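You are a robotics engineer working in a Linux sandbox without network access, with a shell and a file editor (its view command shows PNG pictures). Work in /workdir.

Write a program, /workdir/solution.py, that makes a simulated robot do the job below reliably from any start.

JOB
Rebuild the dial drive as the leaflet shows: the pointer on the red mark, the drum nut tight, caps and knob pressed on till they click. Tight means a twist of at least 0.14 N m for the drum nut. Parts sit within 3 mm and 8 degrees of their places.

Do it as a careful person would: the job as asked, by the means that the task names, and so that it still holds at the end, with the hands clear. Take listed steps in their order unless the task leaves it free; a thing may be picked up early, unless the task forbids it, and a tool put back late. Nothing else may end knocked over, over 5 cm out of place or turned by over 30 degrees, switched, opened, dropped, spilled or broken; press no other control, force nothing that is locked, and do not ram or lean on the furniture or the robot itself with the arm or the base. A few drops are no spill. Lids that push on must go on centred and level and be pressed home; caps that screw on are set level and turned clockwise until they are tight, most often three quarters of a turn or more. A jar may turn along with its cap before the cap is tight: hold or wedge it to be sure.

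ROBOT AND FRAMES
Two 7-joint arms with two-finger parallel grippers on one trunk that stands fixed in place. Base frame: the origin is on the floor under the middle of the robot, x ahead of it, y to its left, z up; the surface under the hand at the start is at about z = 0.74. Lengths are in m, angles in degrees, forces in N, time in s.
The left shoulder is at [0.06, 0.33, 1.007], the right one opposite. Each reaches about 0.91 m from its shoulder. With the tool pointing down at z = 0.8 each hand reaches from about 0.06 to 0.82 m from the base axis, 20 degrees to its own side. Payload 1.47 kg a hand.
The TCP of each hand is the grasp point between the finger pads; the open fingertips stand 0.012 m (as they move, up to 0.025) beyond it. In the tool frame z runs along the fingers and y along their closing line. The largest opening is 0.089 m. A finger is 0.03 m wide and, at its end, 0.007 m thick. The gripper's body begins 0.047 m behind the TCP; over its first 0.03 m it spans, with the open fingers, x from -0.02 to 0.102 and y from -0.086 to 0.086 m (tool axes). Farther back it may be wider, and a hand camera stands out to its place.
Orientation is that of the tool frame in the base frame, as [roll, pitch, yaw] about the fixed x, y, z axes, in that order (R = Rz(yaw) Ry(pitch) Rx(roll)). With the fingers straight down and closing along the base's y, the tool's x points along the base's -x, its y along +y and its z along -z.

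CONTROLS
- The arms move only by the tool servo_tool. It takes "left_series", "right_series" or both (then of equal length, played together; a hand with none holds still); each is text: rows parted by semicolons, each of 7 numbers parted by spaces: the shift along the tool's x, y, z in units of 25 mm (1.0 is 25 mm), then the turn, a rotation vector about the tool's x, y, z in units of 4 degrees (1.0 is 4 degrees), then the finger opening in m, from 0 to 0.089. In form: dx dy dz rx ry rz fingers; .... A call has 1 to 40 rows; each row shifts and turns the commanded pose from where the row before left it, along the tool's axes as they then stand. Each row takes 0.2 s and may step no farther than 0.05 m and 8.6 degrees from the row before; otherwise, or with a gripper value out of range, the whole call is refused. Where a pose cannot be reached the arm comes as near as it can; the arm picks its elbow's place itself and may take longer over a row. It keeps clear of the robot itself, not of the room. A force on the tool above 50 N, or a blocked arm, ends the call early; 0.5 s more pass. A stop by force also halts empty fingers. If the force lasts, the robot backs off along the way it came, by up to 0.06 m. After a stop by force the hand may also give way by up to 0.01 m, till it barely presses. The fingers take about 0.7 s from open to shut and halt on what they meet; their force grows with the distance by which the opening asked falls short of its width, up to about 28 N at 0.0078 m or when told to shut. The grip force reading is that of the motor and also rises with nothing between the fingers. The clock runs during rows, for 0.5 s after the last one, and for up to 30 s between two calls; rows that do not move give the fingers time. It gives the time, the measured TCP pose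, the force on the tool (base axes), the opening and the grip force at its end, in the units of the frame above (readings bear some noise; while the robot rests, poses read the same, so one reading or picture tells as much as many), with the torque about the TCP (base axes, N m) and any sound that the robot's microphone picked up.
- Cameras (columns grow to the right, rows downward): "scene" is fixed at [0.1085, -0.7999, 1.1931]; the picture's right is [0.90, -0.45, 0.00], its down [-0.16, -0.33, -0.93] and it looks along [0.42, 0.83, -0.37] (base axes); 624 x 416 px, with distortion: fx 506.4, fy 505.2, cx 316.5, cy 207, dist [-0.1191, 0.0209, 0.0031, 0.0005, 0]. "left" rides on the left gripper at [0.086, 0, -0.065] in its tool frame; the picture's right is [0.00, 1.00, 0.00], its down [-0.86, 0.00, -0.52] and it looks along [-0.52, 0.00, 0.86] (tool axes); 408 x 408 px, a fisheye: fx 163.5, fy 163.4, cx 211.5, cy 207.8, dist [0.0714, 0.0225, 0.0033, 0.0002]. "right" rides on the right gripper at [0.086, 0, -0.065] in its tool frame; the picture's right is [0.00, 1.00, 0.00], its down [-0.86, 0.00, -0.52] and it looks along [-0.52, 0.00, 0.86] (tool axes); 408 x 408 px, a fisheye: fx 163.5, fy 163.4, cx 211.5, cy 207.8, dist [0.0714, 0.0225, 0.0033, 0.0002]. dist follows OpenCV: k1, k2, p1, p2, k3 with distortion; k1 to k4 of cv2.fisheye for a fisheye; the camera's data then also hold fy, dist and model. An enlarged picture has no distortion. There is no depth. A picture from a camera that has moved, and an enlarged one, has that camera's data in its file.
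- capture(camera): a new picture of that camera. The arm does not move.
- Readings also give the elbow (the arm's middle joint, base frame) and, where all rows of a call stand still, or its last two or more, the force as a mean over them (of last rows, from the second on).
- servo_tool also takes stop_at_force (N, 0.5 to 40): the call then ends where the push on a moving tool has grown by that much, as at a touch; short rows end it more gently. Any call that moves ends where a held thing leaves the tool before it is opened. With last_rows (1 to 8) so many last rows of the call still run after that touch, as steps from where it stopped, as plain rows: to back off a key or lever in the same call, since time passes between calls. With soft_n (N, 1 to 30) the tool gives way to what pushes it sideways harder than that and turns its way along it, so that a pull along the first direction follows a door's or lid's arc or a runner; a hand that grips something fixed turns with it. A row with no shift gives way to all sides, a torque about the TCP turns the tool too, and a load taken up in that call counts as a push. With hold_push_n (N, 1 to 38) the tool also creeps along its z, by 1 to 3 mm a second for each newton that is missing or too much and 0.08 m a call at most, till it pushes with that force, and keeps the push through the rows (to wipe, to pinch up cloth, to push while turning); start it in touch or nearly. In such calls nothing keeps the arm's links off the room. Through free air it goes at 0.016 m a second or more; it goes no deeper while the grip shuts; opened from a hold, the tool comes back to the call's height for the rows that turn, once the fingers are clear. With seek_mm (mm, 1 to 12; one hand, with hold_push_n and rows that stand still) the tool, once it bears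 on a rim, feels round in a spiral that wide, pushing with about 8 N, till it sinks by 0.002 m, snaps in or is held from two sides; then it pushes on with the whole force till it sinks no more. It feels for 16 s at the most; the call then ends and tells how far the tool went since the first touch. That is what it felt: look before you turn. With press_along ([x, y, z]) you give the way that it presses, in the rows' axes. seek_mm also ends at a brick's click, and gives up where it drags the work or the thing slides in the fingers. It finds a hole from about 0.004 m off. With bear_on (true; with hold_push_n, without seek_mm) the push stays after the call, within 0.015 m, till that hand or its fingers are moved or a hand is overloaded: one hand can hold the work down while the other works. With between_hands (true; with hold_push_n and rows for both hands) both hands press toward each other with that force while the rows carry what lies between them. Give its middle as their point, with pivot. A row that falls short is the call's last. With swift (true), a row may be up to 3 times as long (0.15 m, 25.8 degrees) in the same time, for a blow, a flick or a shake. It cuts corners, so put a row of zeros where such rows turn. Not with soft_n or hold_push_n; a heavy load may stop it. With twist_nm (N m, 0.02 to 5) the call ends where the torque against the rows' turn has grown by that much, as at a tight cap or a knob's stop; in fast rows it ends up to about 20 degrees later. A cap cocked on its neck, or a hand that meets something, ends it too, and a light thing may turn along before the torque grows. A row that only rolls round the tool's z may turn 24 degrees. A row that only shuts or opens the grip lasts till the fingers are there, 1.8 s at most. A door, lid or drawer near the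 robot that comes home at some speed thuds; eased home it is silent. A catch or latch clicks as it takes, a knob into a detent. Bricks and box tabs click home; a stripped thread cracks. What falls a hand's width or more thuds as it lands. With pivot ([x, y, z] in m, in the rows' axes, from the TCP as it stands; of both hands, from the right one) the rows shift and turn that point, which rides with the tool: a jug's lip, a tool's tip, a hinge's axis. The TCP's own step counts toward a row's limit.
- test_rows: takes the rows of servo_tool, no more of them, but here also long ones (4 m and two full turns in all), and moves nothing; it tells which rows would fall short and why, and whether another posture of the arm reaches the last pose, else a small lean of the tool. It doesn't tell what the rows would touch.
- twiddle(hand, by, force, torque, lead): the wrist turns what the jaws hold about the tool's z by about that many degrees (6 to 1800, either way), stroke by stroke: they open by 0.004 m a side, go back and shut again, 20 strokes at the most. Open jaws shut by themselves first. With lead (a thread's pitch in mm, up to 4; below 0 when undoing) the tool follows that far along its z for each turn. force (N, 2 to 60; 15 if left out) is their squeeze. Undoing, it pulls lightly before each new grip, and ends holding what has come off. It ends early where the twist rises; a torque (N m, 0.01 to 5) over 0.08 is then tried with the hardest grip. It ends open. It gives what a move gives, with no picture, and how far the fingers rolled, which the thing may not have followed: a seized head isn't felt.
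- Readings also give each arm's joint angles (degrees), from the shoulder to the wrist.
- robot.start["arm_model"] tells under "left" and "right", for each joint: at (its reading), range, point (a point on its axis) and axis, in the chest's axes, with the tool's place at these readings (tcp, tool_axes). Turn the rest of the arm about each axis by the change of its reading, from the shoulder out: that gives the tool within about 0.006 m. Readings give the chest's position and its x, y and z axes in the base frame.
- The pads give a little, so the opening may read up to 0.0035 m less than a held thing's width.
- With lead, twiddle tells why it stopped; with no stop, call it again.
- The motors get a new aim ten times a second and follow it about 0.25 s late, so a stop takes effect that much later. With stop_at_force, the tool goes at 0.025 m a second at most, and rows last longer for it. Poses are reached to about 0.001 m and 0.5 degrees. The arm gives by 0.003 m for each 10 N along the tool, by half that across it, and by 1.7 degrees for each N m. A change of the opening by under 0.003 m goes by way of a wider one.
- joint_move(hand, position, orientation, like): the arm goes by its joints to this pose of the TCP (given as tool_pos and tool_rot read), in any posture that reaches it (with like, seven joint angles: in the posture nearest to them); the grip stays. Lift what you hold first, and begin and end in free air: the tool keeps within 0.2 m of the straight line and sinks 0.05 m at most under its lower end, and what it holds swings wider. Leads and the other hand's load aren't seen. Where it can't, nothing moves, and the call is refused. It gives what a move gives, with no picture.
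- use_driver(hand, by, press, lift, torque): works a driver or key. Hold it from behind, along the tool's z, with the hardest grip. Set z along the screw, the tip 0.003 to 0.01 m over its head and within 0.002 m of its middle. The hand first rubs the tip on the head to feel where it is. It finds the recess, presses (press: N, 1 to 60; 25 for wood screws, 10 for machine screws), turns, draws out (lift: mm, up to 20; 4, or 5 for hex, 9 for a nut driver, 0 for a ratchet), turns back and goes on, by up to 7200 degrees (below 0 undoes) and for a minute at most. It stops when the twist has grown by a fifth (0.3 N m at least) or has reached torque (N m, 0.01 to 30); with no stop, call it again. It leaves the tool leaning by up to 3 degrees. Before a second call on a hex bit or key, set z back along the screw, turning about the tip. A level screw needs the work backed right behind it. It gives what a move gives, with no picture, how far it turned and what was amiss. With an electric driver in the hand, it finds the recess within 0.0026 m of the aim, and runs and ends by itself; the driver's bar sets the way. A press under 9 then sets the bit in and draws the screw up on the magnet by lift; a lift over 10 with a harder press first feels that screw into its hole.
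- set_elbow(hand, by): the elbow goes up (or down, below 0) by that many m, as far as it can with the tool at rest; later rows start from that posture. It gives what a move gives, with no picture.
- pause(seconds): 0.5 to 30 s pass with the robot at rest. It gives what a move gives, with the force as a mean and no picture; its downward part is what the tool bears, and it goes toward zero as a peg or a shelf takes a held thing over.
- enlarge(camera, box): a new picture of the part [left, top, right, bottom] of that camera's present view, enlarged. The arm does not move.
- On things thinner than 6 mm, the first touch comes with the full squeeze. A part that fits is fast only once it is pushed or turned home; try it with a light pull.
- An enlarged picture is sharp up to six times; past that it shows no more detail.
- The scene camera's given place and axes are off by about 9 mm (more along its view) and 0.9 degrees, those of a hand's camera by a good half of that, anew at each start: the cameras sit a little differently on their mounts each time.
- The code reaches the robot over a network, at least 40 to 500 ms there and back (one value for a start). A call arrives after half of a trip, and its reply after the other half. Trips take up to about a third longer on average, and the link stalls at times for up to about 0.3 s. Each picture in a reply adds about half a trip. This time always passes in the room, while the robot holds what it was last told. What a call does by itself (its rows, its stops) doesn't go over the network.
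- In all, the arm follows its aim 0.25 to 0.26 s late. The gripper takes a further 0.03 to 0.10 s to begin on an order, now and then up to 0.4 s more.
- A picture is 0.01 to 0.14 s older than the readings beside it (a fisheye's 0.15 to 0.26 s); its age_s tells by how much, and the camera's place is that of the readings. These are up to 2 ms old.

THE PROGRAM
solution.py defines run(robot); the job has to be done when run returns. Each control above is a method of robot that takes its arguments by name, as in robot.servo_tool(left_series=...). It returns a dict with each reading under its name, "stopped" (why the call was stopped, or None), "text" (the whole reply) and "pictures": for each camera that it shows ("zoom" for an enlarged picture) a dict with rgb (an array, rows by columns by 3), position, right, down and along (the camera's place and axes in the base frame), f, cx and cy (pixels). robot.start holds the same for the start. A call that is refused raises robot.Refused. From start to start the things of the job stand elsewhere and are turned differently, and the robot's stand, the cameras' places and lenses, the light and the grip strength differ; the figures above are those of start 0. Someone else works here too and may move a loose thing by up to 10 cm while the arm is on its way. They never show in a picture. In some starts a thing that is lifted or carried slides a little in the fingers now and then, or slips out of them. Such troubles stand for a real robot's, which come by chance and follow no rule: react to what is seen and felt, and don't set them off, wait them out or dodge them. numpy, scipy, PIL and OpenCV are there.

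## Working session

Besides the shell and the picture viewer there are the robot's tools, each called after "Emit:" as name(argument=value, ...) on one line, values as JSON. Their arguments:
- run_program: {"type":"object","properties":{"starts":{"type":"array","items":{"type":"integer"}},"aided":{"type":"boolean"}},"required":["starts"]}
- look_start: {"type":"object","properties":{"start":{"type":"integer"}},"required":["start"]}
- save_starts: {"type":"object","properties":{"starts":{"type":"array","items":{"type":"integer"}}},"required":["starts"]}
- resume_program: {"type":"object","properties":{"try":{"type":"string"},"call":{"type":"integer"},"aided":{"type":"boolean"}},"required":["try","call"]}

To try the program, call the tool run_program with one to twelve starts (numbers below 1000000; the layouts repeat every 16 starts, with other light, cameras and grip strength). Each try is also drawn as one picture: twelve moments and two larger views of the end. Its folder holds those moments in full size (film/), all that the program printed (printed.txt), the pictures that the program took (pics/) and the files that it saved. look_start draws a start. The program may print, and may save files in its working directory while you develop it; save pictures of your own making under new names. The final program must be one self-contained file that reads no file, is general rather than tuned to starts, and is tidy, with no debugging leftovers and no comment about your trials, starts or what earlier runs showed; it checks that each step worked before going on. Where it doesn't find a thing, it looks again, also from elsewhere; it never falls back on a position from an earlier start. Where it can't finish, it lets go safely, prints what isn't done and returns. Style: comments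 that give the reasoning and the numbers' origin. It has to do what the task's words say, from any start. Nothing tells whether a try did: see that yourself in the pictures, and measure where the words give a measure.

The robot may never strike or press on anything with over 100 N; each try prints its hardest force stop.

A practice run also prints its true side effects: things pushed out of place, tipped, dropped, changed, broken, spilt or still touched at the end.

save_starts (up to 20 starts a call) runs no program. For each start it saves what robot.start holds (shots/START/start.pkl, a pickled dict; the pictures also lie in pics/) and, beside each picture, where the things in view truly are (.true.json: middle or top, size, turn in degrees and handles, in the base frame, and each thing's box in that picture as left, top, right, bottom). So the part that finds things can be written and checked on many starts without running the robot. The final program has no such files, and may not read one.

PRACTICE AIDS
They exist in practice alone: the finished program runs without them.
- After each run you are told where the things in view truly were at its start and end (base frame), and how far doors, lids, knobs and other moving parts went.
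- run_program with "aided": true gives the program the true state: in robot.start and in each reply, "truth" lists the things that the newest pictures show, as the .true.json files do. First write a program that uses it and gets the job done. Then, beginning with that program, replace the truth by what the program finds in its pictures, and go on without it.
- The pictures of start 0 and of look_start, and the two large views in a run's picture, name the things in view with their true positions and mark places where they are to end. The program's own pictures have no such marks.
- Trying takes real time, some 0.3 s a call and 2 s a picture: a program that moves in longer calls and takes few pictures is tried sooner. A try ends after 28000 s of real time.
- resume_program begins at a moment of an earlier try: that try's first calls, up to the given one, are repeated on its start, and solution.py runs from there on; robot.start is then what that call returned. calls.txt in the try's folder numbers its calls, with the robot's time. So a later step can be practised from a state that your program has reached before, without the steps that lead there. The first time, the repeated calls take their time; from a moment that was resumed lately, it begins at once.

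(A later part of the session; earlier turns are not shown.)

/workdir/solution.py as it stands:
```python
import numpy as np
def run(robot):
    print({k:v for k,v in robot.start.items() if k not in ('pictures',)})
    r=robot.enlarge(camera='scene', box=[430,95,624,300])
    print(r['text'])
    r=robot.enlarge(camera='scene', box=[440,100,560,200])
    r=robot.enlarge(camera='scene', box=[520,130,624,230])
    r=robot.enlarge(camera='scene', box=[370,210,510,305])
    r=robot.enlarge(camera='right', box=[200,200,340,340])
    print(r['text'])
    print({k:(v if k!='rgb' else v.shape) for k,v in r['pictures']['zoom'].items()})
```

```bash
cd /workdir; cat > tt.py <<'EOF'
import json,glob
for s in range(16):
    seen=[];out=[]
    for c in ('scene','left','right'):
        for t in json.load(open(f'shots/{s}/pics/000_{c}.true.json'))['things']:
            key=(t['name'],tuple(t['centre']))
            if key in seen: continue
            seen.append(key)
            if 'shirt' in t['name'] or 'basket' in t['name']: continue
            if t['name'] in('dial drive chassis','green job board','dial drive leaflet') or t.get('tilt',0)!=0 or t.get('foot_top_z',[0])[0]<0.75:
                out.append(f"{t['name'].split()[-1]} {t['centre']} y{t.get('yaw')} t{t.get('tilt')}")
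    print(s,'; '.join(out))
EOF
python3 tt.py
python3 - <<'EOF'
from PIL import Image
import pickle
W=Image.new('RGB',(4*420,4*300))
for s in range(16):
    d=pickle.load(open(f'/workdir/shots/{s}/start.pkl','rb'))
    im=Image.fromarray(d['pictures']['scene']['rgb']).resize((420,280))
    W.paste(im,((s%4)*420,(s//4)*300))
    print(s,d['left_tool_pos'],d['right_tool_pos'],d['pictures']['scene']['position'],d['chest position'])
W.save('/workdir/pics/all.png')
EOF
```

```text
0 chassis [0.68, -0.084, 0.781] y-95.0 t0; pulley [0.442, 0.177, 0.744] y123.0 t180; board [0.585, -0.115, 0.745] y-90.0 t0
1 chassis [0.555, -0.007, 0.781] y103.0 t0; pulley [0.355, 0.158, 0.744] y-61.0 t0; pulley [0.34, -0.025, 0.744] y-77.0 t0; flywheel [0.702, -0.099, 0.757] y76.0 t27; cap [0.354, -0.127, 0.746] y-58.0 t0; knob [0.347, 0.074, 0.75] y65.0 t0; board [0.535, -0.015, 0.745] y-90.0 t0
2 chassis [0.521, 0.035, 0.781] y-90.0 t0; pointer [0.302, -0.11, 0.757] y-47.0 t90; cap [0.288, 0.142, 0.746] y-60.0 t0; board [0.485, 0.035, 0.745] y-90.0 t0
3 chassis [0.678, -0.016, 0.781] y75.0 t0; knob [0.409, -0.09, 0.756] y50.0 t27; board [0.585, -0.015, 0.745] y-90.0 t0
4 chassis [0.671, -0.115, 0.781] y-90.0 t0; nut [0.439, 0.063, 0.746] y-121.0 t0; board [0.635, -0.115, 0.745] y-90.0 t0
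5 chassis [0.582, -0.058, 0.781] y-89.0 t0; pointer [0.367, -0.288, 0.753] y-165.0 t26; knob [0.375, -0.147, 0.757] y77.0 t34; board [0.546, -0.059, 0.745] y-89.0 t0
6 chassis [0.52, -0.009, 0.781] y-92.0 t0; board [0.484, -0.008, 0.745] y-92.0 t0; leaflet [0.816, -0.006, 0.873] y-99.0 t0
7 chassis [0.533, -0.158, 0.781] y-91.0 t0; nut [0.297, -0.232, 0.746] y118.0 t0; board [0.497, -0.157, 0.745] y-91.0 t0; duster [0.784, 0.243, 0.758] yNone tNone
8 chassis [0.571, -0.015, 0.781] y-90.0 t0; flywheel [0.35, -0.161, 0.753] y67.0 t14; board [0.535, -0.015, 0.745] y-90.0 t0
9 chassis [0.558, -0.176, 0.781] y-62.0 t0; pulley [0.326, -0.038, 0.752] y162.0 t53; flywheel [0.322, -0.383, 0.755] y90.0 t21; knob [0.293, -0.212, 0.75] y27.0 t0; board [0.495, -0.161, 0.745] y-90.0 t0
10 chassis [0.621, -0.065, 0.781] y-90.0 t0; pulley [0.759, 0.001, 0.751] y91.0 t90; cap [0.412, 0.057, 0.746] y-55.0 t0; cap [0.399, 0.115, 0.746] y23.0 t0; knob [0.399, -0.019, 0.75] y-106.0 t0; board [0.585, -0.065, 0.745] y-90.0 t0
11 chassis [0.671, 0.035, 0.781] y-90.0 t0; board [0.635, 0.035, 0.745] y-90.0 t0
12 chassis [0.68, -0.018, 0.781] y76.0 t0; flywheel [0.399, -0.052, 0.753] y-134.0 t14; board [0.585, -0.015, 0.745] y-90.0 t0
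13 chassis [0.571, -0.065, 0.781] y-90.0 t0; pointer [0.344, -0.244, 0.757] y90.0 t90; board [0.535, -0.065, 0.745] y-90.0 t0
14 chassis [0.657, -0.046, 0.781] y88.0 t0; pointer [0.445, -0.173, 0.748] y-79.0 t0; board [0.635, -0.015, 0.745] y-90.0 t0
15 chassis [0.485, 0.023, 0.781] y-89.0 t0; flywheel [0.348, -0.049, 0.753] y-65.0 t14; nut [0.397, 0.273, 0.75] y-12.0 t56; board [0.535, -0.015, 0.745] y-90.0 t0; leaflet [0.861, -0.048, 0.873] y-89.0 t0
0 [0.4265, 0.1794, 1.0278] [0.4668, -0.2595, 1.0169] [ 0.1085 -0.7999  1.1931] [0.0001, -0.0, 1.007]
1 [0.3798, 0.0954, 1.0771] [0.3747, -0.2716, 1.1049] [0.1585 0.7339 1.1775] [0.0001, 0.0, 1.007]
2 [0.4066, 0.2213, 1.0991] [0.379, -0.098, 1.0816] [0.2587 0.841  1.1319] [-0.0, 0.0, 1.007]
3 [0.4472, 0.1193, 1.0574] [0.4195, -0.1959, 1.0745] [ 0.182  -0.7282  1.213 ] [0.0001, 0.0002, 1.007]
4 [0.4378, 0.1499, 1.0249] [0.4085, -0.2176, 1.0493] [0.463  0.6401 1.1846] [0.0001, -0.0001, 1.007]
5 [0.4463, 0.1222, 1.021] [0.3946, -0.2416, 1.0633] [ 0.0368 -0.7938  1.2026] [-0.0, 0.0001, 1.0069]
6 [0.3753, 0.2708, 1.0669] [0.4554, -0.0812, 1.0145] [0.4514 0.7877 1.2352] [0.0001, 0.0001, 1.0069]
7 [0.4891, 0.0975, 1.0015] [0.3889, -0.3438, 1.082] [ 0.0578 -0.8401  1.0553] [-0.0002, -0.0001, 1.007]
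8 [0.4148, 0.2052, 1.0322] [0.444, -0.2162, 1.0078] [0.1651 0.7799 1.0781] [0.0001, -0.0001, 1.0069]
9 [0.3769, 0.1062, 1.0711] [0.3908, -0.2476, 1.0875] [0.2784 0.6071 1.1489] [0.0, -0.0, 1.0069]
10 [0.4272, 0.178, 1.0311] [0.4226, -0.1884, 1.0269] [-0.0183 -0.6898  1.1674] [-0.0, 0.0001, 1.0069]
11 [0.4897, 0.2487, 1.0243] [0.4521, -0.0988, 1.0072] [ 0.323  -0.7292  1.0645] [-0.0, -0.0001, 1.007]
12 [0.3472, 0.1812, 1.1048] [0.5364, -0.2386, 1.0035] [ 0.1845 -0.7912  1.0695] [-0.0001, -0.0001, 1.007]
13 [0.4375, 0.1514, 1.0665] [0.4222, -0.1894, 1.0653] [ 0.1988 -0.8356  1.1698] [0.0, -0.0001, 1.007]
14 [0.4516, 0.1011, 1.0366] [0.387, -0.2538, 1.1048] [0.2694 0.7537 1.0639] [0.0002, 0.0, 1.0069]
15 [0.4736, 0.3689, 1.0241] [0.5062, -0.0755, 1.1009] [0.1097 0.8382 1.1495] [-0.0001, 0.0001, 1.0071]
```

View /workdir/pics/all.png

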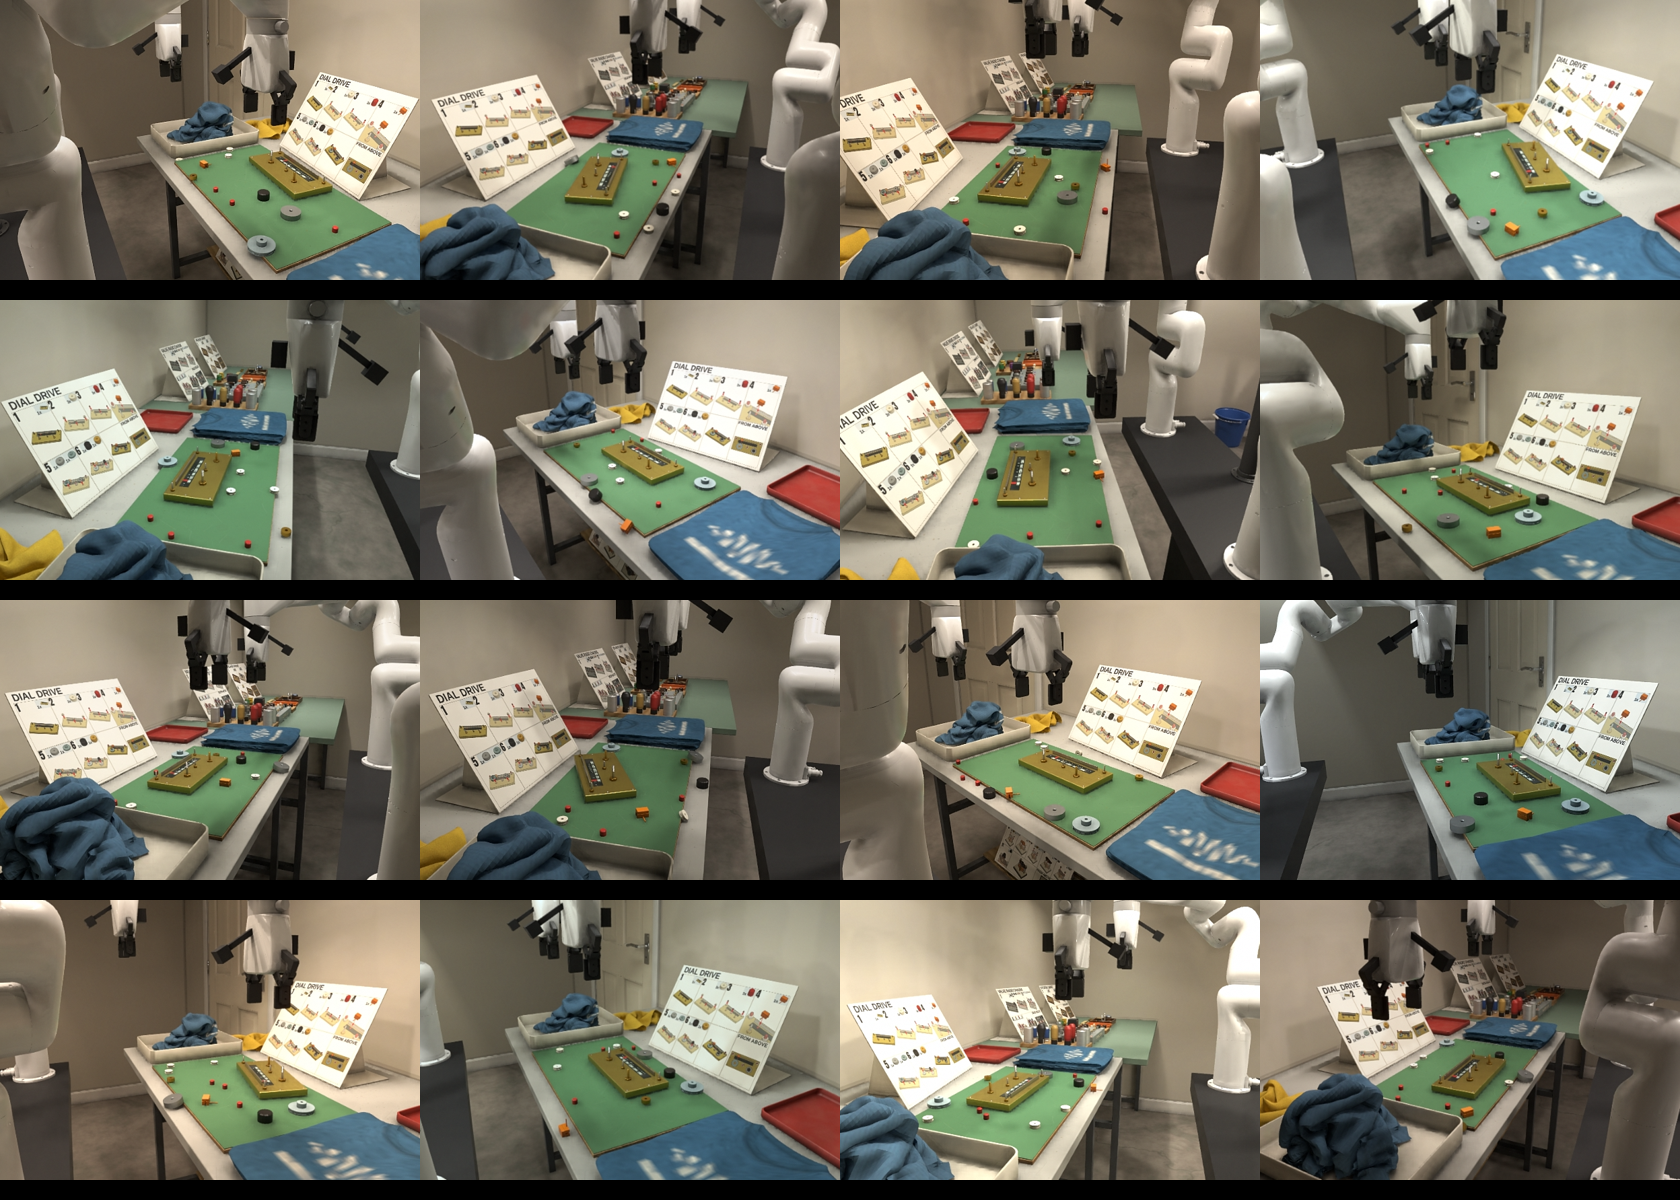

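```bash
mkdir -p /workdir/dev; cd /workdir; cat > dev/lib0.py <<'EOF'
import numpy as np, cv2, pickle, math
from scipy.spatial.transform import Rotation as Rot
def RPY(r): return Rot.from_euler('xyz', r, degrees=True).as_matrix()
def Rz(a): return Rot.from_euler('z', a, degrees=True).as_matrix()
def Ry(a): return Rot.from_euler('y', a, degrees=True).as_matrix()
def Rx(a): return Rot.from_euler('x', a, degrees=True).as_matrix()
DOWN=np.diag([-1.,1,-1])
class H:
    def __init__(s,robot):
        s.r=robot; s.last=robot.start; s.g={'left':0.089,'right':0.089}; s.n=0
    def pose(s,h): return np.array(s.last[h+'_tool_pos']),RPY(s.last[h+'_tool_rot'])
    def rows(s,p0,R0,p,R,g,step=0.04,ang=8,hold=0):
        rv=Rot.from_matrix(R0.T@R).as_rotvec(degrees=True)
        n=max(1,math.ceil(np.linalg.norm(p-p0)/step),math.ceil(np.linalg.norm(rv)/ang))
        out=[];Rc=R0
        for i in range(n):
            d=Rc.T@(p-p0)/n
            out.append([*(d/0.025),*(rv/n/4),g]); Rc=Rc@Rot.from_rotvec(rv/n,degrees=True).as_matrix()
        out+= [[0]*6+[g]]*hold
        return out
    def send(s,h,rows,**k):
        for i in range(0,len(rows),40):
            t=';'.join(' '.join('%.5f'%v for v in r) for r in rows[i:i+40])
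            s.last=s.r.servo_tool(**{h+'_series':t},**k)
            if s.last['stopped']: print('stopped',s.last['stopped']); break
        return s.last
    def move(s,h,p,R,g=None,step=0.04,hold=1,**k):
        if g is not None: s.g[h]=g
        p0,R0=s.pose(h); p=np.array(p,float)
        r=s.send(h,s.rows(p0,R0,p,R,s.g[h],step=step,hold=hold),**k)
        p1,R1=s.pose(h)
        print('move',h,np.round(p,4),'err mm',np.round((p1-p)*1000,1),'deg',np.round(Rot.from_matrix(R.T@R1).as_rotvec(degrees=True),2),r[h+'_joint angles'],list(r.get('pictures',{})))
        return r
    def zoomat(s,h,P,half):
        p,R=s.pose(h)
        c=p+R@np.array([.086,0,-.065]); A=R@np.array([[0,1,0],[-.856,0,-.517],[-.517,0,.856]]).T
        v=A.T@(np.array(P)-c); th=math.atan2(math.hypot(v[0],v[1]),v[2]); td=th*(1+.0714*th**2+.0225*th**4)
        u=211.5+163.5*td*v[0]/math.hypot(v[0],v[1]); w=207.8+163.5*td*v[1]/math.hypot(v[0],v[1])
        r=s.r.enlarge(camera=h,box=[int(u-half),int(w-half),int(u+half),int(w+half)])
        print('zoom',[int(u-half),int(w-half),int(u+half),int(w+half)],r['text'],{k:v for k,v in r['pictures']['zoom'].items() if k!='rgb'})
        return r
def campose(look,direction,dist,yaw=0):
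    pass
EOF
cat dev/lib0.py > solution.py; cat >> solution.py <<'EOF'
def run(robot):
    h=H(robot)
    # leaflet
    R=Ry(-25)@DOWN
    r=h.move('right',[0.70,-0.10,1.0],R)
    print(r['text']); print(r.keys())
    r=robot.capture(camera='right'); print(r['text'], r.keys())
    for b in ([130,130,290,290],[140,150,210,220],[200,150,270,220],[140,205,210,275],[200,205,270,275]):
        robot.enlarge(camera='right',box=b)
    h.move('right',[0.68,-0.084,0.88],DOWN)
    robot.capture(camera='right')
    h.zoomat('right',[0.68,-0.084,0.78],100)
    h.zoomat('right',[0.68,-0.084,0.78],34)
    h.zoomat('right',[0.68,-0.02,0.78],34)
    h.zoomat('right',[0.68,-0.15,0.78],34)
EOF
```

```text
(no output)
```

Emit:
run_program(starts=[0], aided=true)

```text
start 0: the program ran to its end; ended at 7 s after 13 calls; force stops 0; side effects: none; picture: runs/003_start0/film.png
truly, at the start (base frame, m): dial drive chassis middle [0.68, -0.084, 0.781], turned -95.0 degrees; nylon pulley middle [0.622, 0.16, 0.755], turned -165.0 degrees; nylon pulley middle [0.592, 0.114, 0.755], turned 78.0 degrees; nylon pulley middle [0.442, 0.177, 0.744], turned 123.0 degrees; cord drum middle [0.431, -0.326, 0.761], turned 92.0 degrees; zinc flywheel middle [0.557, -0.259, 0.758], turned -84.0 degrees; orange pointer middle [0.498, 0.084, 0.759], turned 96.0 degrees; red axle cap middle [0.452, -0.074, 0.757], turned 106.0 degrees; red axle cap middle [0.459, -0.152, 0.757], turned 121.0 degrees; red axle cap middle [0.605, -0.356, 0.757], turned 109.0 degrees; drum nut middle [0.426, 0.018, 0.757], turned 176.0 degrees; black drive knob middle [0.545, -0.162, 0.761], turned -26.0 degrees; green job board middle [0.585, -0.115, 0.745], turned -90.0 degrees; blue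 t-shirt middle [0.622, 0.338, 0.788]; wash basket middle [0.6, 0.33, 0.765], turned -180.0 degrees; folded blue t-shirt middle [0.584, -0.564, 0.769], turned -89.0 degrees
truly, at the end (base frame, m): dial drive chassis middle [0.68, -0.084, 0.781], turned -95.0 degrees; nylon pulley middle [0.622, 0.16, 0.755], turned -165.0 degrees; nylon pulley middle [0.592, 0.114, 0.755], turned 78.0 degrees; nylon pulley middle [0.442, 0.177, 0.744], turned 123.0 degrees; cord drum middle [0.431, -0.326, 0.761], turned 92.0 degrees; zinc flywheel middle [0.557, -0.259, 0.758], turned -84.0 degrees; orange pointer middle [0.498, 0.084, 0.759], turned 96.0 degrees; red axle cap middle [0.452, -0.074, 0.757], turned 106.0 degrees; red axle cap middle [0.459, -0.152, 0.757], turned 121.0 degrees; red axle cap middle [0.605, -0.356, 0.757], turned 109.0 degrees; drum nut middle [0.426, 0.018, 0.757], turned 176.0 degrees; black drive knob middle [0.545, -0.162, 0.761], turned -26.0 degrees; green job board middle [0.585, -0.115, 0.745], turned -90.0 degrees; dial drive leaflet middle [0.889, -0.08, 0.873], turned -97.0 degrees; blue t-shirt middle [0.622, 0.338, 0.788]; wash basket middle [0.6, 0.33, 0.765], turned -180.0 degrees
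inger_gap: 0.0889
left_gripper_force: 0.2
left_joint angles: [39.1, -16.5, -14.8, 123.3, -4.3, 72.7, -153.8]
left_elbow: [0.0415, 0.36, 1.2999]
right_tool_pos: [0.6988, -0.0993, 0.999]
right_tool_rot: [-179.9, 24.7, 180.0]
right_wrist_force: [-0.8, -0.1, -0.5]
right_torque: [0.01, 0.03, -0.04]
right_finger_gap: 0.0887
right_gripper_force: 0.1
right_joint angles: [158.5, -38.9, -118.3, 85.1, -53.9, 59.6, -129.8]
right_elbow: [0.2659, -0.3611, 1.2195]
right joints allow a turn about the tool's z of: [310.0, -50.0]
chest position: [0.0001, -0.0, 1.007]
chest axes: [[1.0, 0.0001, 0.0], [-0.0001, 1.0, 0.0], [0.0, 0.0, 1.0]]
dict_keys(['stopped', 'text', 'clock', 'left_tool_pos', 'left_tool_rot', 'left_wrist_force', 'left_torque', 'left_finger_gap', 'left_gripper_force', 'left_joint angles', 'left_elbow', 'right_tool_pos', 'right_tool_rot', 'right_wrist_force', 'right_torque', 'right_finger_gap', 'right_gripper_force', 'right_joint angles', 'right_elbow', "right joints allow a turn about the tool's z of", 'chest position', 'chest axes', 'truth', 'pictures'])
taken dict_keys(['stopped', 'text', 'taken', 'truth', 'pictures'])
move right [ 0.68  -0.084  0.88 ] err mm [0.4 0.4 1.1] deg [-0.1 -0.4 -0. ] [171.9, -57.5, -123.9, 64.4, -45.7, 78.5, -138.2] []
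zoom [110, 96, 310, 296] 1.61 times; it has an f, cx and cy of its own {'position': array([ 0.5938, -0.0837,  0.9456]), 'right': array([9.0e-04, 1.0e+00, 2.3e-03]), 'down': array([ 0.8516, -0.0019,  0.5241]), 'along': array([ 0.5241,  0.0014, -0.8516]), 'f': 263.4, 'cx': 207.5, 'cy': 232.7, 'age_s': 0.229}
zoom [176, 162, 244, 230] 5.81 times; it has an f, cx and cy of its own {'position': array([ 0.5938, -0.0837,  0.9457]), 'right': array([8.0e-04, 1.0e+00, 2.3e-03]), 'down': array([ 0.8515, -0.0018,  0.5243]), 'along': array([ 0.5243,  0.0015, -0.8515]), 'f': 949.8, 'cx': 213.1, 'cy': 275.7, 'age_s': 0.203}
zoom [231, 162, 299, 230] 5.30 times; it has an f, cx and cy of its own {'position': array([ 0.5938, -0.0837,  0.9457]), 'right': array([8.0e-04, 1.0e+00, 2.3e-03]), 'down': array([ 0.8514, -0.0018,  0.5244]), 'along': array([ 0.5244,  0.0015, -0.8514]), 'f': 867.3, 'cx': -104.2, 'cy': 273.9, 'age_s': 0.21}
zoom [120, 162, 188, 230] 5.23 times; it has an f, cx and cy of its own {'position': array([ 0.5938, -0.0837,  0.9457]), 'right': array([8.0e-04, 1.0e+00, 2.3e-03]), 'down': array([ 0.8514, -0.0018,  0.5244]), 'along': array([ 0.5244,  0.0015, -0.8514]), 'f': 855.1, 'cx': 531.6, 'cy': 273.4, 'age_s': 0.208}
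```

```bash
cd /workdir; ls runs/003_start0/pics | grep png; cat > dev/mont.py <<'EOF'
import sys
from PIL import Image
out=sys.argv[1]; cols=int(sys.argv[2]); sz=int(sys.argv[3]); fs=sys.argv[4:]
ims=[Image.open(f).convert('RGB') for f in fs]
rows=(len(ims)+cols-1)//cols
hh=max(int(sz*i.size[1]/i.size[0]) for i in ims)
W=Image.new('RGB',(cols*sz,rows*hh))
for k,i in enumerate(ims):
    W.paste(i.resize((sz,int(sz*i.size[1]/i.size[0])),Image.LANCZOS),((k%cols)*sz,(k//cols)*hh))
W.save(out)
EOF
python3 dev/mont.py pics/m.png 4 408 $(ls runs/003_start0/pics/*.png | tail -n +4)
```

```text
000_left.png
000_right.png
000_scene.png
002_right.png
003_zoom.png
004_zoom.png
005_zoom.png
006_zoom.png
007_zoom.png
010_right.png
011_zoom.png
012_zoom.png
013_zoom.png
014_zoom.png
```

View /workdir/pics/m.png

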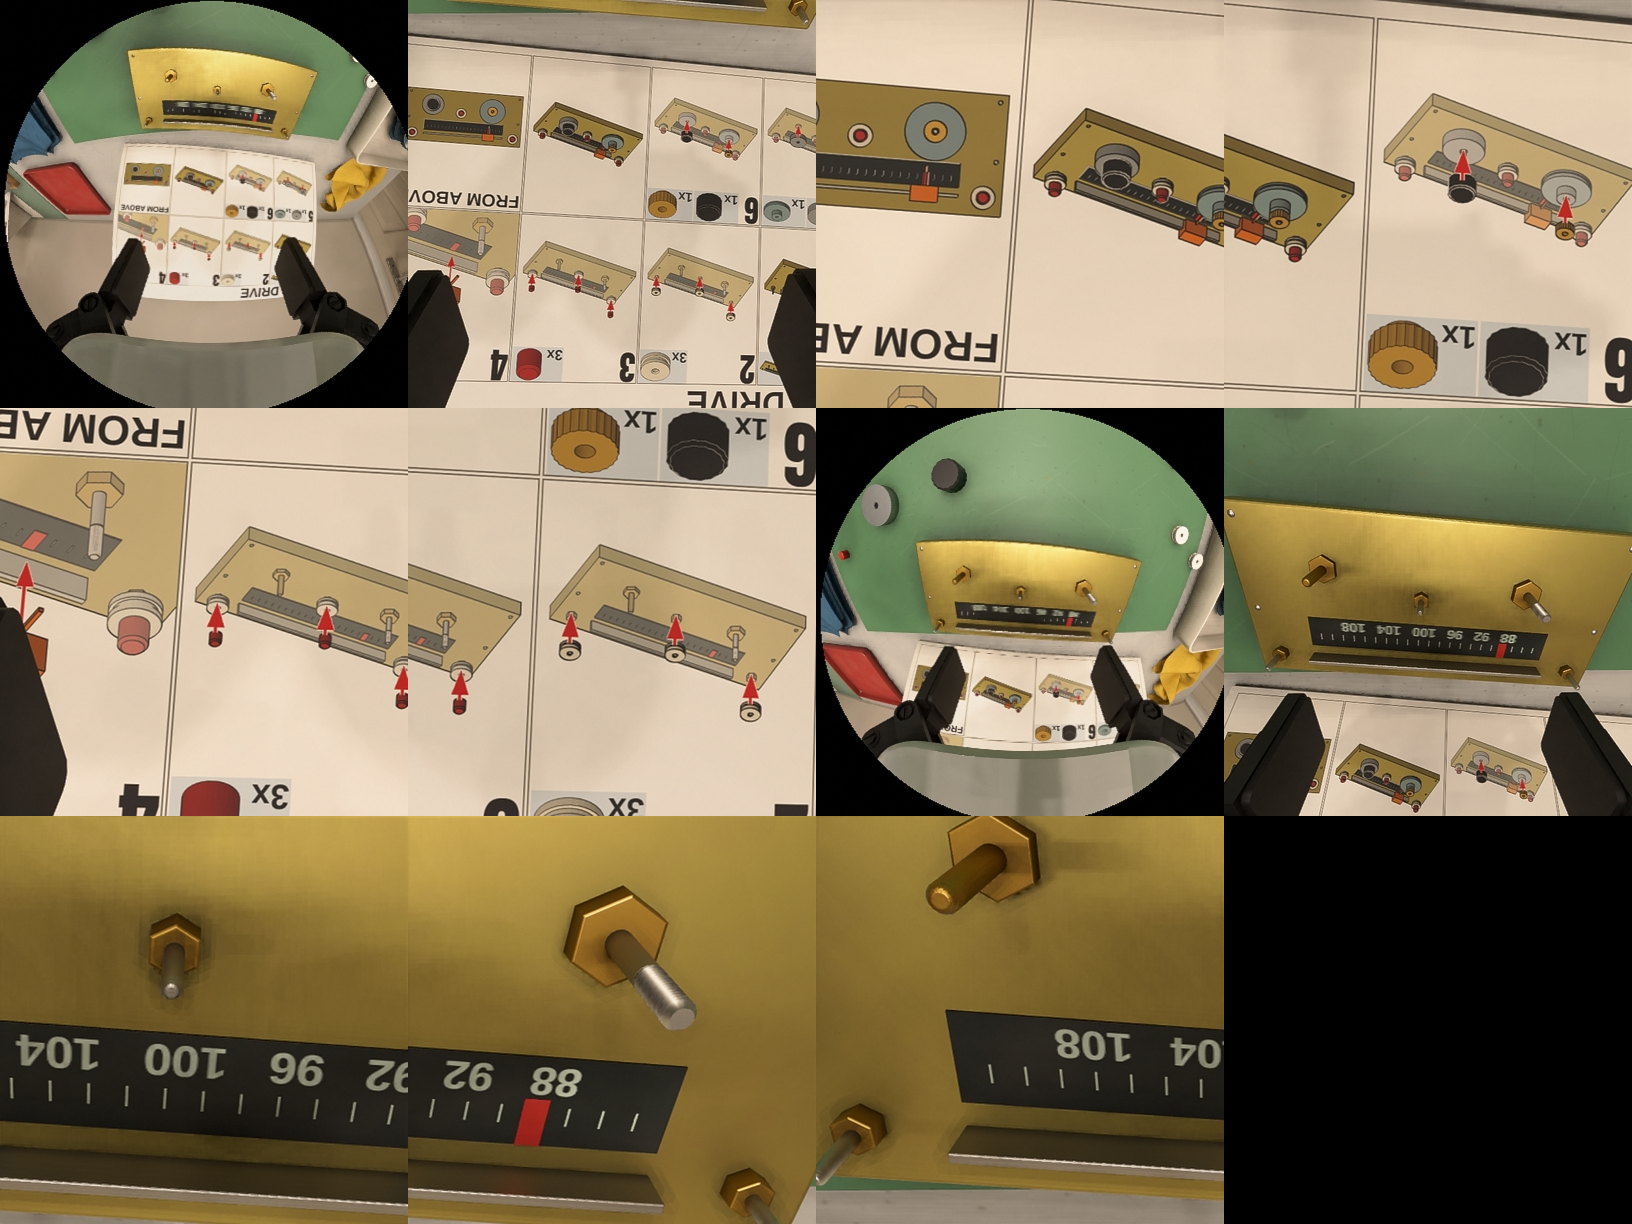

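```bash
cd /workdir; sed -i "s/^        print('zoom',/        if 0: print('zoom',/" dev/lib0.py; cat dev/lib0.py > solution.py; cat >> solution.py <<'EOF'
def run(robot):
    h=H(robot)
    R=Ry(-25)@DOWN
    r=h.move('right',[0.70,-0.20,1.0],R)
    for b in ([160,215,235,290],[160,150,235,225]):
        robot.enlarge(camera='right',box=b)
    r=h.move('right',[0.70,0.0,1.0],R)
    for b in ([200,150,275,225],):
        robot.enlarge(camera='right',box=b)
    h.move('right',[0.45,-0.25,1.0],DOWN)
    for P in ([0.431,-0.326,0.761],[0.557,-0.259,0.758],[0.545,-0.162,0.761],[0.459,-0.152,0.757]):
        h.move('right',[P[0],P[1],0.81],DOWN)
        h.zoomat('right',P,40 if P[1]<-0.2 else 34)
    h.move('right',[0.45,-0.3,1.0],DOWN)
    for P in ([0.426,0.018,0.757],[0.592,0.114,0.755],[0.442,0.177,0.744]):
        h.move('left',[P[0],P[1],0.81],DOWN)
        h.zoomat('left',P,34)
    P=[0.498,0.084,0.759]
    for yaw in (0,45,90,135,180,-60):
        h.move('left',[P[0],P[1],0.80],Rz(yaw/2)@DOWN)
        h.move('left',[P[0],P[1],0.80],Rz(yaw)@DOWN)
        h.zoomat('left',P,34)
        h.move('left',[P[0],P[1],0.80],Rz(yaw/2)@DOWN)
EOF
```

```text
(no output)
```

Emit:
run_program(starts=[0])

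```text
start 0: the program ran to its end; ended at 62 s after 45 calls; force stops 0; side effects: none; picture: runs/004_start0/film.png
truly, at the start (base frame, m): dial drive chassis middle [0.68, -0.084, 0.781], turned -95.0 degrees; nylon pulley middle [0.622, 0.16, 0.755], turned -165.0 degrees; nylon pulley middle [0.592, 0.114, 0.755], turned 78.0 degrees; nylon pulley middle [0.442, 0.177, 0.744], turned 123.0 degrees; cord drum middle [0.431, -0.326, 0.761], turned 92.0 degrees; zinc flywheel middle [0.557, -0.259, 0.758], turned -84.0 degrees; orange pointer middle [0.498, 0.084, 0.759], turned 96.0 degrees; red axle cap middle [0.452, -0.074, 0.757], turned 106.0 degrees; red axle cap middle [0.459, -0.152, 0.757], turned 121.0 degrees; red axle cap middle [0.605, -0.356, 0.757], turned 109.0 degrees; drum nut middle [0.426, 0.018, 0.757], turned 176.0 degrees; black drive knob middle [0.545, -0.162, 0.761], turned -26.0 degrees; green job board middle [0.585, -0.115, 0.745], turned -90.0 degrees; blue t-shirt middle [0.622, 0.338, 0.788]; wash basket middle [0.6, 0.33, 0.765], turned -180.0 degrees; folded blue t-shirt middle [0.584, -0.564, 0.769], turned -89.0 degrees
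truly, at the end (base frame, m): dial drive chassis middle [0.68, -0.084, 0.781], turned -95.0 degrees; nylon pulley middle [0.622, 0.16, 0.755], turned -165.0 degrees; nylon pulley middle [0.592, 0.114, 0.755], turned 78.0 degrees; nylon pulley middle [0.442, 0.177, 0.744], turned 123.0 degrees; cord drum middle [0.431, -0.326, 0.761], turned 92.0 degrees; zinc flywheel middle [0.557, -0.259, 0.758], turned -84.0 degrees; orange pointer middle [0.498, 0.084, 0.759], turned 96.0 degrees; red axle cap middle [0.452, -0.074, 0.757], turned 106.0 degrees; red axle cap middle [0.459, -0.152, 0.757], turned 121.0 degrees; red axle cap middle [0.605, -0.356, 0.757], turned 109.0 degrees; drum nut middle [0.426, 0.018, 0.757], turned 176.0 degrees; black drive knob middle [0.545, -0.162, 0.761], turned -26.0 degrees; green job board middle [0.585, -0.115, 0.745], turned -90.0 degrees; wash basket middle [0.6, 0.33, 0.765], turned -180.0 degrees; blue t-shirt middle [0.622, 0.338, 0.788]; folded blue t-shirt middle [0.584, -0.564, 0.769], turned -89.0 degrees
] [45.6, 15.8, -5.3, 125.5, 2.3, 38.8, -141.3] []
move left [0.592 0.114 0.81 ] err mm [-1.8 -1.1  0.7] deg [ 0.   0.1 -0.1] [30.5, 30.7, -9.4, 102.4, 6.5, 47.5, -161.9] []
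move left [0.442 0.177 0.81 ] err mm [ 1.4  2.1 -1.4] deg [ 0.1 -0.2  0. ] [31.2, 5.1, -9.6, 140.7, 1.5, 34.1, -159.6] []
move left [0.498 0.084 0.8  ] err mm [-0.5 -0.8  0.3] deg [ 0.   0.1 -0. ] [37.5, 20.4, -8.3, 120.7, 4.5, 39.3, -153.8] []
move left [0.498 0.084 0.8  ] err mm [ 0.  -0.3  0.3] deg [ 0. -0. -0.] [37.4, 20.4, -8.2, 120.7, 4.5, 39.3, -153.9] []
move left [0.498 0.084 0.8  ] err mm [ 0.  -0.4  0.3] deg [ 0. -0. -0.] [37.4, 20.4, -8.2, 120.7, 4.5, 39.3, -153.9] []
move left [0.498 0.084 0.8  ] err mm [ 0.6 -0.7  0.5] deg [-0.  -0.   0.2] [40.2, 20.6, -11.1, 120.5, 6.2, 39.4, -132.7] []
move left [0.498 0.084 0.8  ] err mm [ 0.6  1.5 -0.6] deg [ 0.  -0.  -0.3] [42.9, 20.8, -14.2, 120.7, 8.0, 39.3, -111.2] []
move left [0.498 0.084 0.8  ] err mm [-1.  -1.3 -0.2] deg [ 0. -0. -0.] [40.9, 20.6, -11.7, 120.8, 6.5, 39.2, -132.7] []
move left [0.498 0.084 0.8  ] err mm [0.1 0.5 0.4] deg [0.  0.  0.3] [43.5, 20.8, -14.6, 120.7, 8.2, 39.4, -111.9] []
move left [0.498 0.084 0.8  ] err mm [-0.1 -0.3  0.1] deg [ 0.   0.1 -0.1] [51.4, 21.8, -22.8, 120.5, 13.1, 39.9, -69.8] []
move left [0.498 0.084 0.8  ] err mm [-0.3  0.5  0. ] deg [ 0.2  0.  -0. ] [42.6, 20.6, -13.7, 121.0, 7.6, 39.1, -111.1] []
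move left [0.498 0.084 0.8  ] err mm [ 0.1 -0.1 -0.3] deg [-0.  -0.2 -0. ] [48.2, 21.4, -19.3, 120.6, 10.6, 39.6, -90.6] []
move left [0.498 0.084 0.8  ] err mm [ 1.1 -0.1 -0.5] deg [-0.2  0.  -0. ] [58.7, 23.6, -30.5, 120.0, 18.3, 40.9, -28.6] []
move left [0.498 0.084 0.8  ] err mm [-0.4  0.3  1.5] deg [-0.  -0.2 -0.1] [48.0, 21.1, -19.1, 120.6, 10.3, 39.8, -90.2] []
move left [0.498 0.084 0.8  ] err mm [-0.9 -0.1 -0.1] deg [-0.1 -0.2  0.2] [50.8, 21.8, -22.0, 120.5, 12.3, 40.0, -69.5] []
move left [0.498 0.084 0.8  ] err mm [ 0.7 -0.5 -0.4] deg [-0.4  0.  -0.3] [66.2, 25.6, -38.4, 119.9, 24.3, 41.9, 12.4] []
move left [0.498 0.084 0.8  ] err mm [-0.2  0.  -0.8] deg [ 0.1 -0.2  0. ] [50.8, 21.8, -22.0, 120.5, 12.3, 39.7, -69.3] []
move left [0.498 0.084 0.8  ] err mm [0.9 0.7 0.9] deg [-0. -0.  0.] [15.6, 20.7, 13.9, 120.6, -7.7, 39.5, -175.4] []
move left [0.498 0.084 0.8  ] err mm [-0.5 -0.2  0.3] deg [ 0.  -0.1  0.1] [-32.2, 46.2, 68.7, 117.0, -53.4, 56.7, -175.3] []
move left [0.498 0.084 0.8  ] err mm [-0.3 -0.3 -0.6] deg [0. 0. 0.] [-29.3, 41.7, 64.3, 117.4, -48.4, 53.2, -148.0] []
```

```bash
cd /workdir; python3 dev/mont.py pics/m.png 4 408 $(ls runs/004_start0/pics/*.png | tail -n +4)
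```

```text
(no output)
```

View /workdir/pics/m.png

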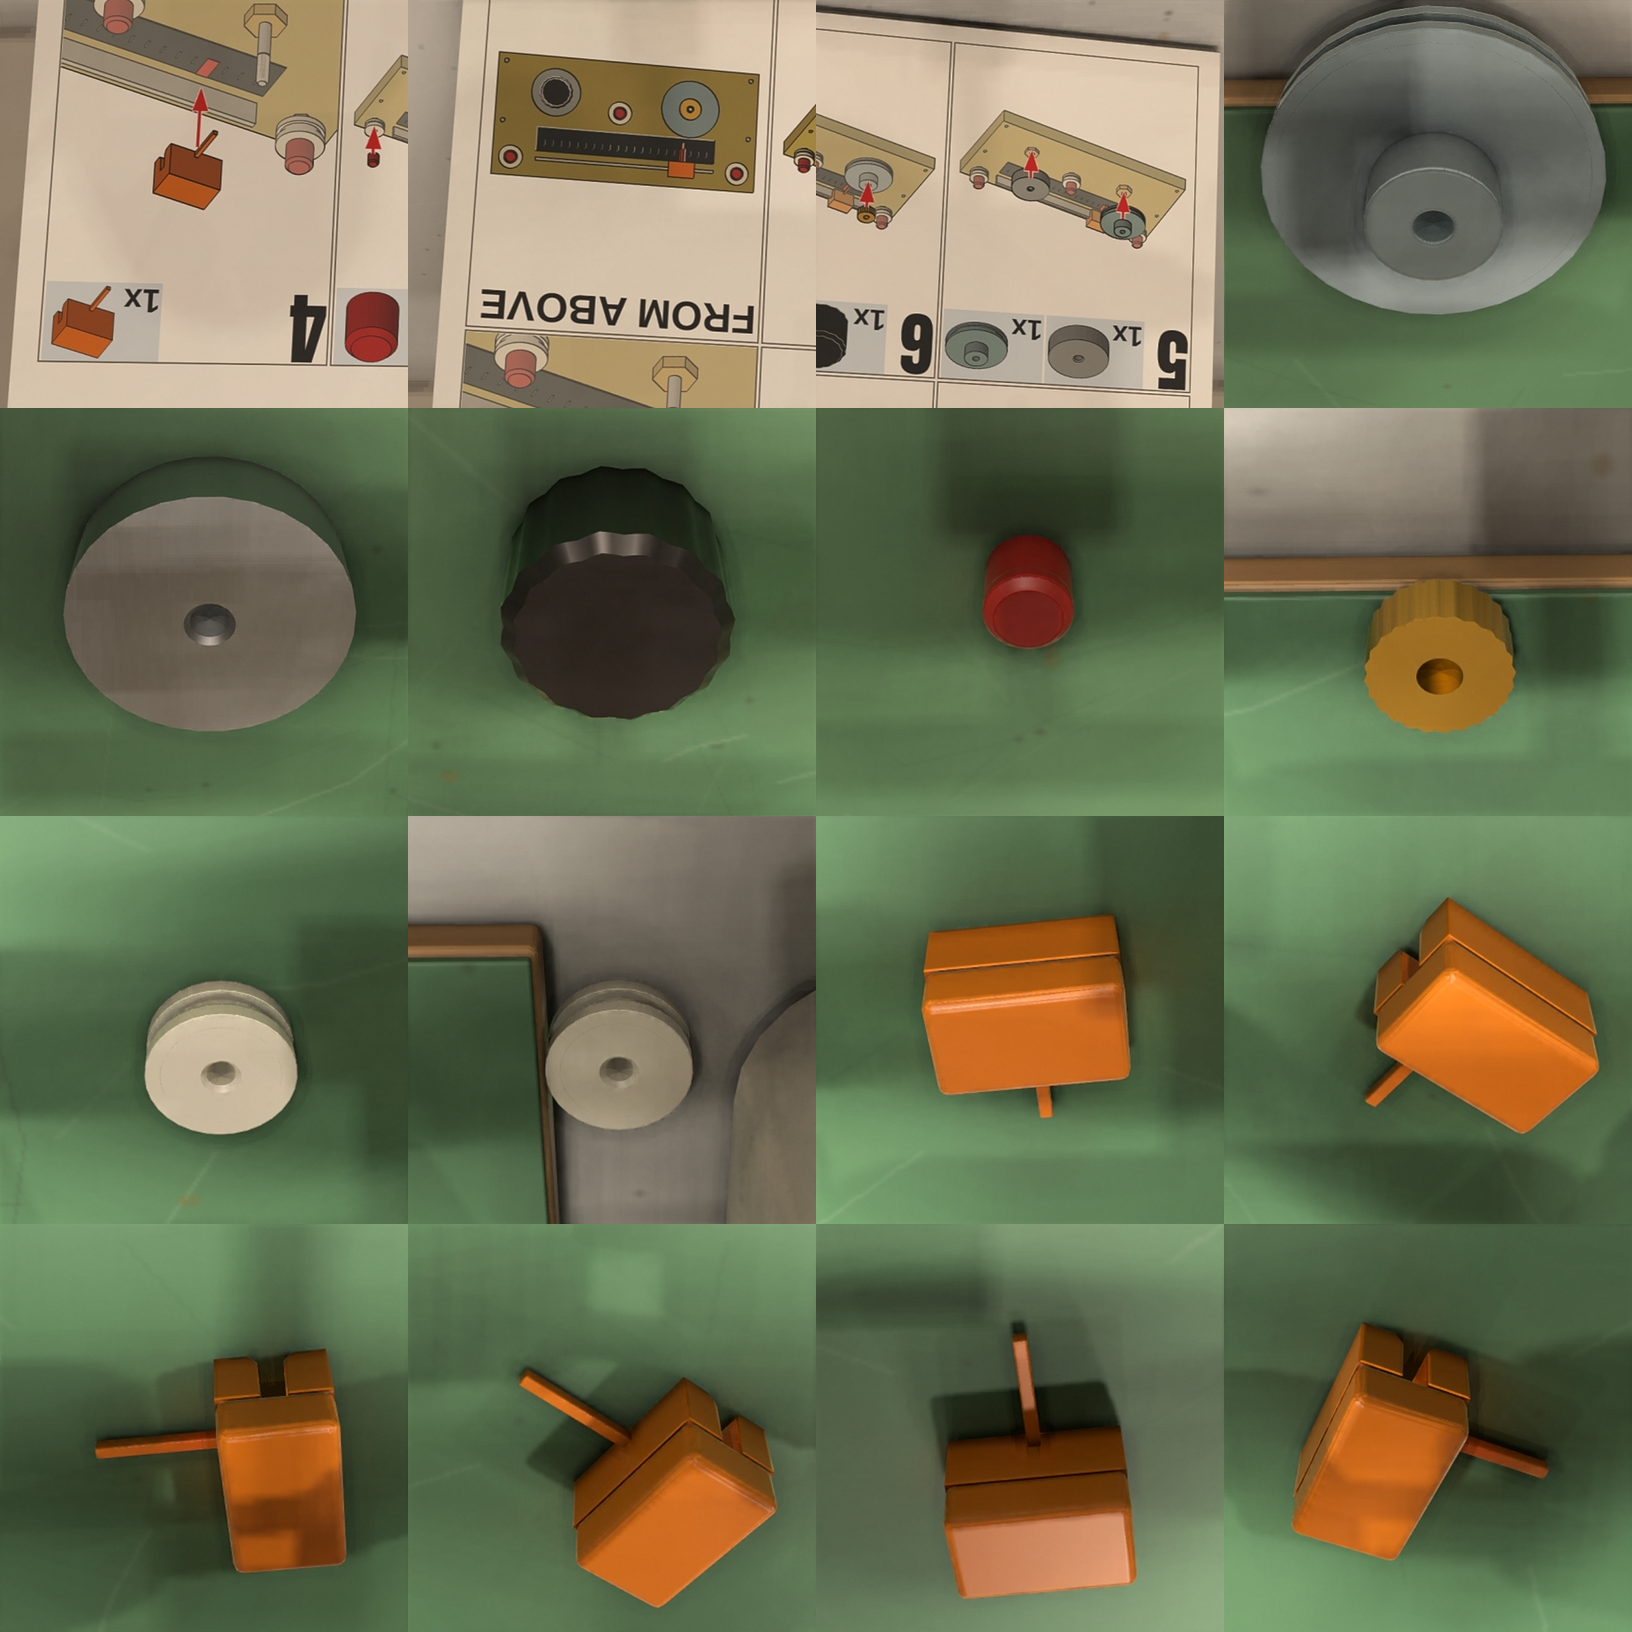

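```bash
cd /workdir; python3 - <<'EOF'
import pickle,numpy as np,sys
sys.path.insert(0,'dev')
from lib0 import *
np.set_printoptions(precision=4,suppress=True,linewidth=200)
for s in range(6):
    d=pickle.load(open(f'/workdir/shots/{s}/start.pkl','rb'))
    for h in ('left',):
        p=d['pictures'][h]; R=RPY(d[h+'_tool_rot'])
        print(s,h,R.T@(p['position']-d[h+'_tool_pos']),R.T@p['along'],R.T@p['right'],p['f'],p['fy'],p['cx'],p['cy'],p['dist'],p['rgb'].shape, d['pictures']['scene']['rgb'].shape)
EOF
cat dev/lib0.py > solution.py; cat >> solution.py <<'EOF'
def run(robot):
    h=H(robot)
    ch=[t for t in robot.start['truth'] if 'chassis' in t['name']][0]
    C=np.array(ch['centre']); C[2]=0.772
    h.move('left',[0.35,0.4,1.05],DOWN)
    al=np.array([-.517,0,.856])
    for hand in ('right','left'):
        for yaw,pitch,dist,dy,half in ((0,0,.20,0,90),(0,25,.2,0,90),(0,-15,.19,0,90),(50,0,.2,0,90),(-50,0,.2,0,90),(100 if hand=='left' else -100,0,.2,0,90),(0,0,.17,-.07,60),(0,0,.17,.07,60),(0,30,.17,.07,60),(0,30,.17,-.07,60)):
            R=Rz(yaw)@Ry(pitch)@DOWN
            T=C+[0,dy,0]
            cam=T-R@al*dist
            p=cam-R@np.array([.086,0,-.065])
            if p[2]<0.85: p[2]=0.85
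            h.move(hand,p,R)
            h.zoomat(hand,T,half)
        h.move(hand,[0.35,-0.4 if hand=='right' else 0.4,1.05],DOWN)
EOF
```

```text
0 left [ 0.0859 -0.0001 -0.0645] [-0.5169  0.0007  0.8561] [ 0.0007  1.     -0.0004] 163.5 163.4 211.5 207.8 [0.0714 0.0225 0.0033 0.0002] (408, 408, 3) (416, 624, 3)
1 left [ 0.0868  0.0002 -0.0646] [-0.5154  0.0012  0.8569] [ 0.0014  1.     -0.0005] 163.5 163.4 211.5 207.8 [0.0714 0.0225 0.0033 0.0002] (408, 408, 3) (416, 624, 3)
2 left [ 0.0864  0.0002 -0.0646] [-0.5173  0.0011  0.8558] [-0.0001  1.     -0.0013] 163.5 163.4 211.5 207.8 [0.0714 0.0225 0.0033 0.0002] (408, 408, 3) (416, 624, 3)
3 left [ 0.0864 -0.0004 -0.0646] [-0.5166 -0.001   0.8562] [-0.0006  1.      0.0009] 163.5 163.4 211.5 207.8 [0.0714 0.0225 0.0033 0.0002] (408, 408, 3) (416, 624, 3)
4 left [ 0.0862 -0.0003 -0.0645] [-0.5175 -0.0001  0.8557] [0.0001 1.     0.0001] 163.5 163.4 211.5 207.8 [0.0714 0.0225 0.0033 0.0002] (408, 408, 3) (416, 624, 3)
5 left [ 0.0861 -0.0001 -0.0646] [-0.5175 -0.0026  0.8556] [-0.0001  1.      0.0029] 163.5 163.4 211.5 207.8 [0.0714 0.0225 0.0033 0.0002] (408, 408, 3) (416, 624, 3)
```

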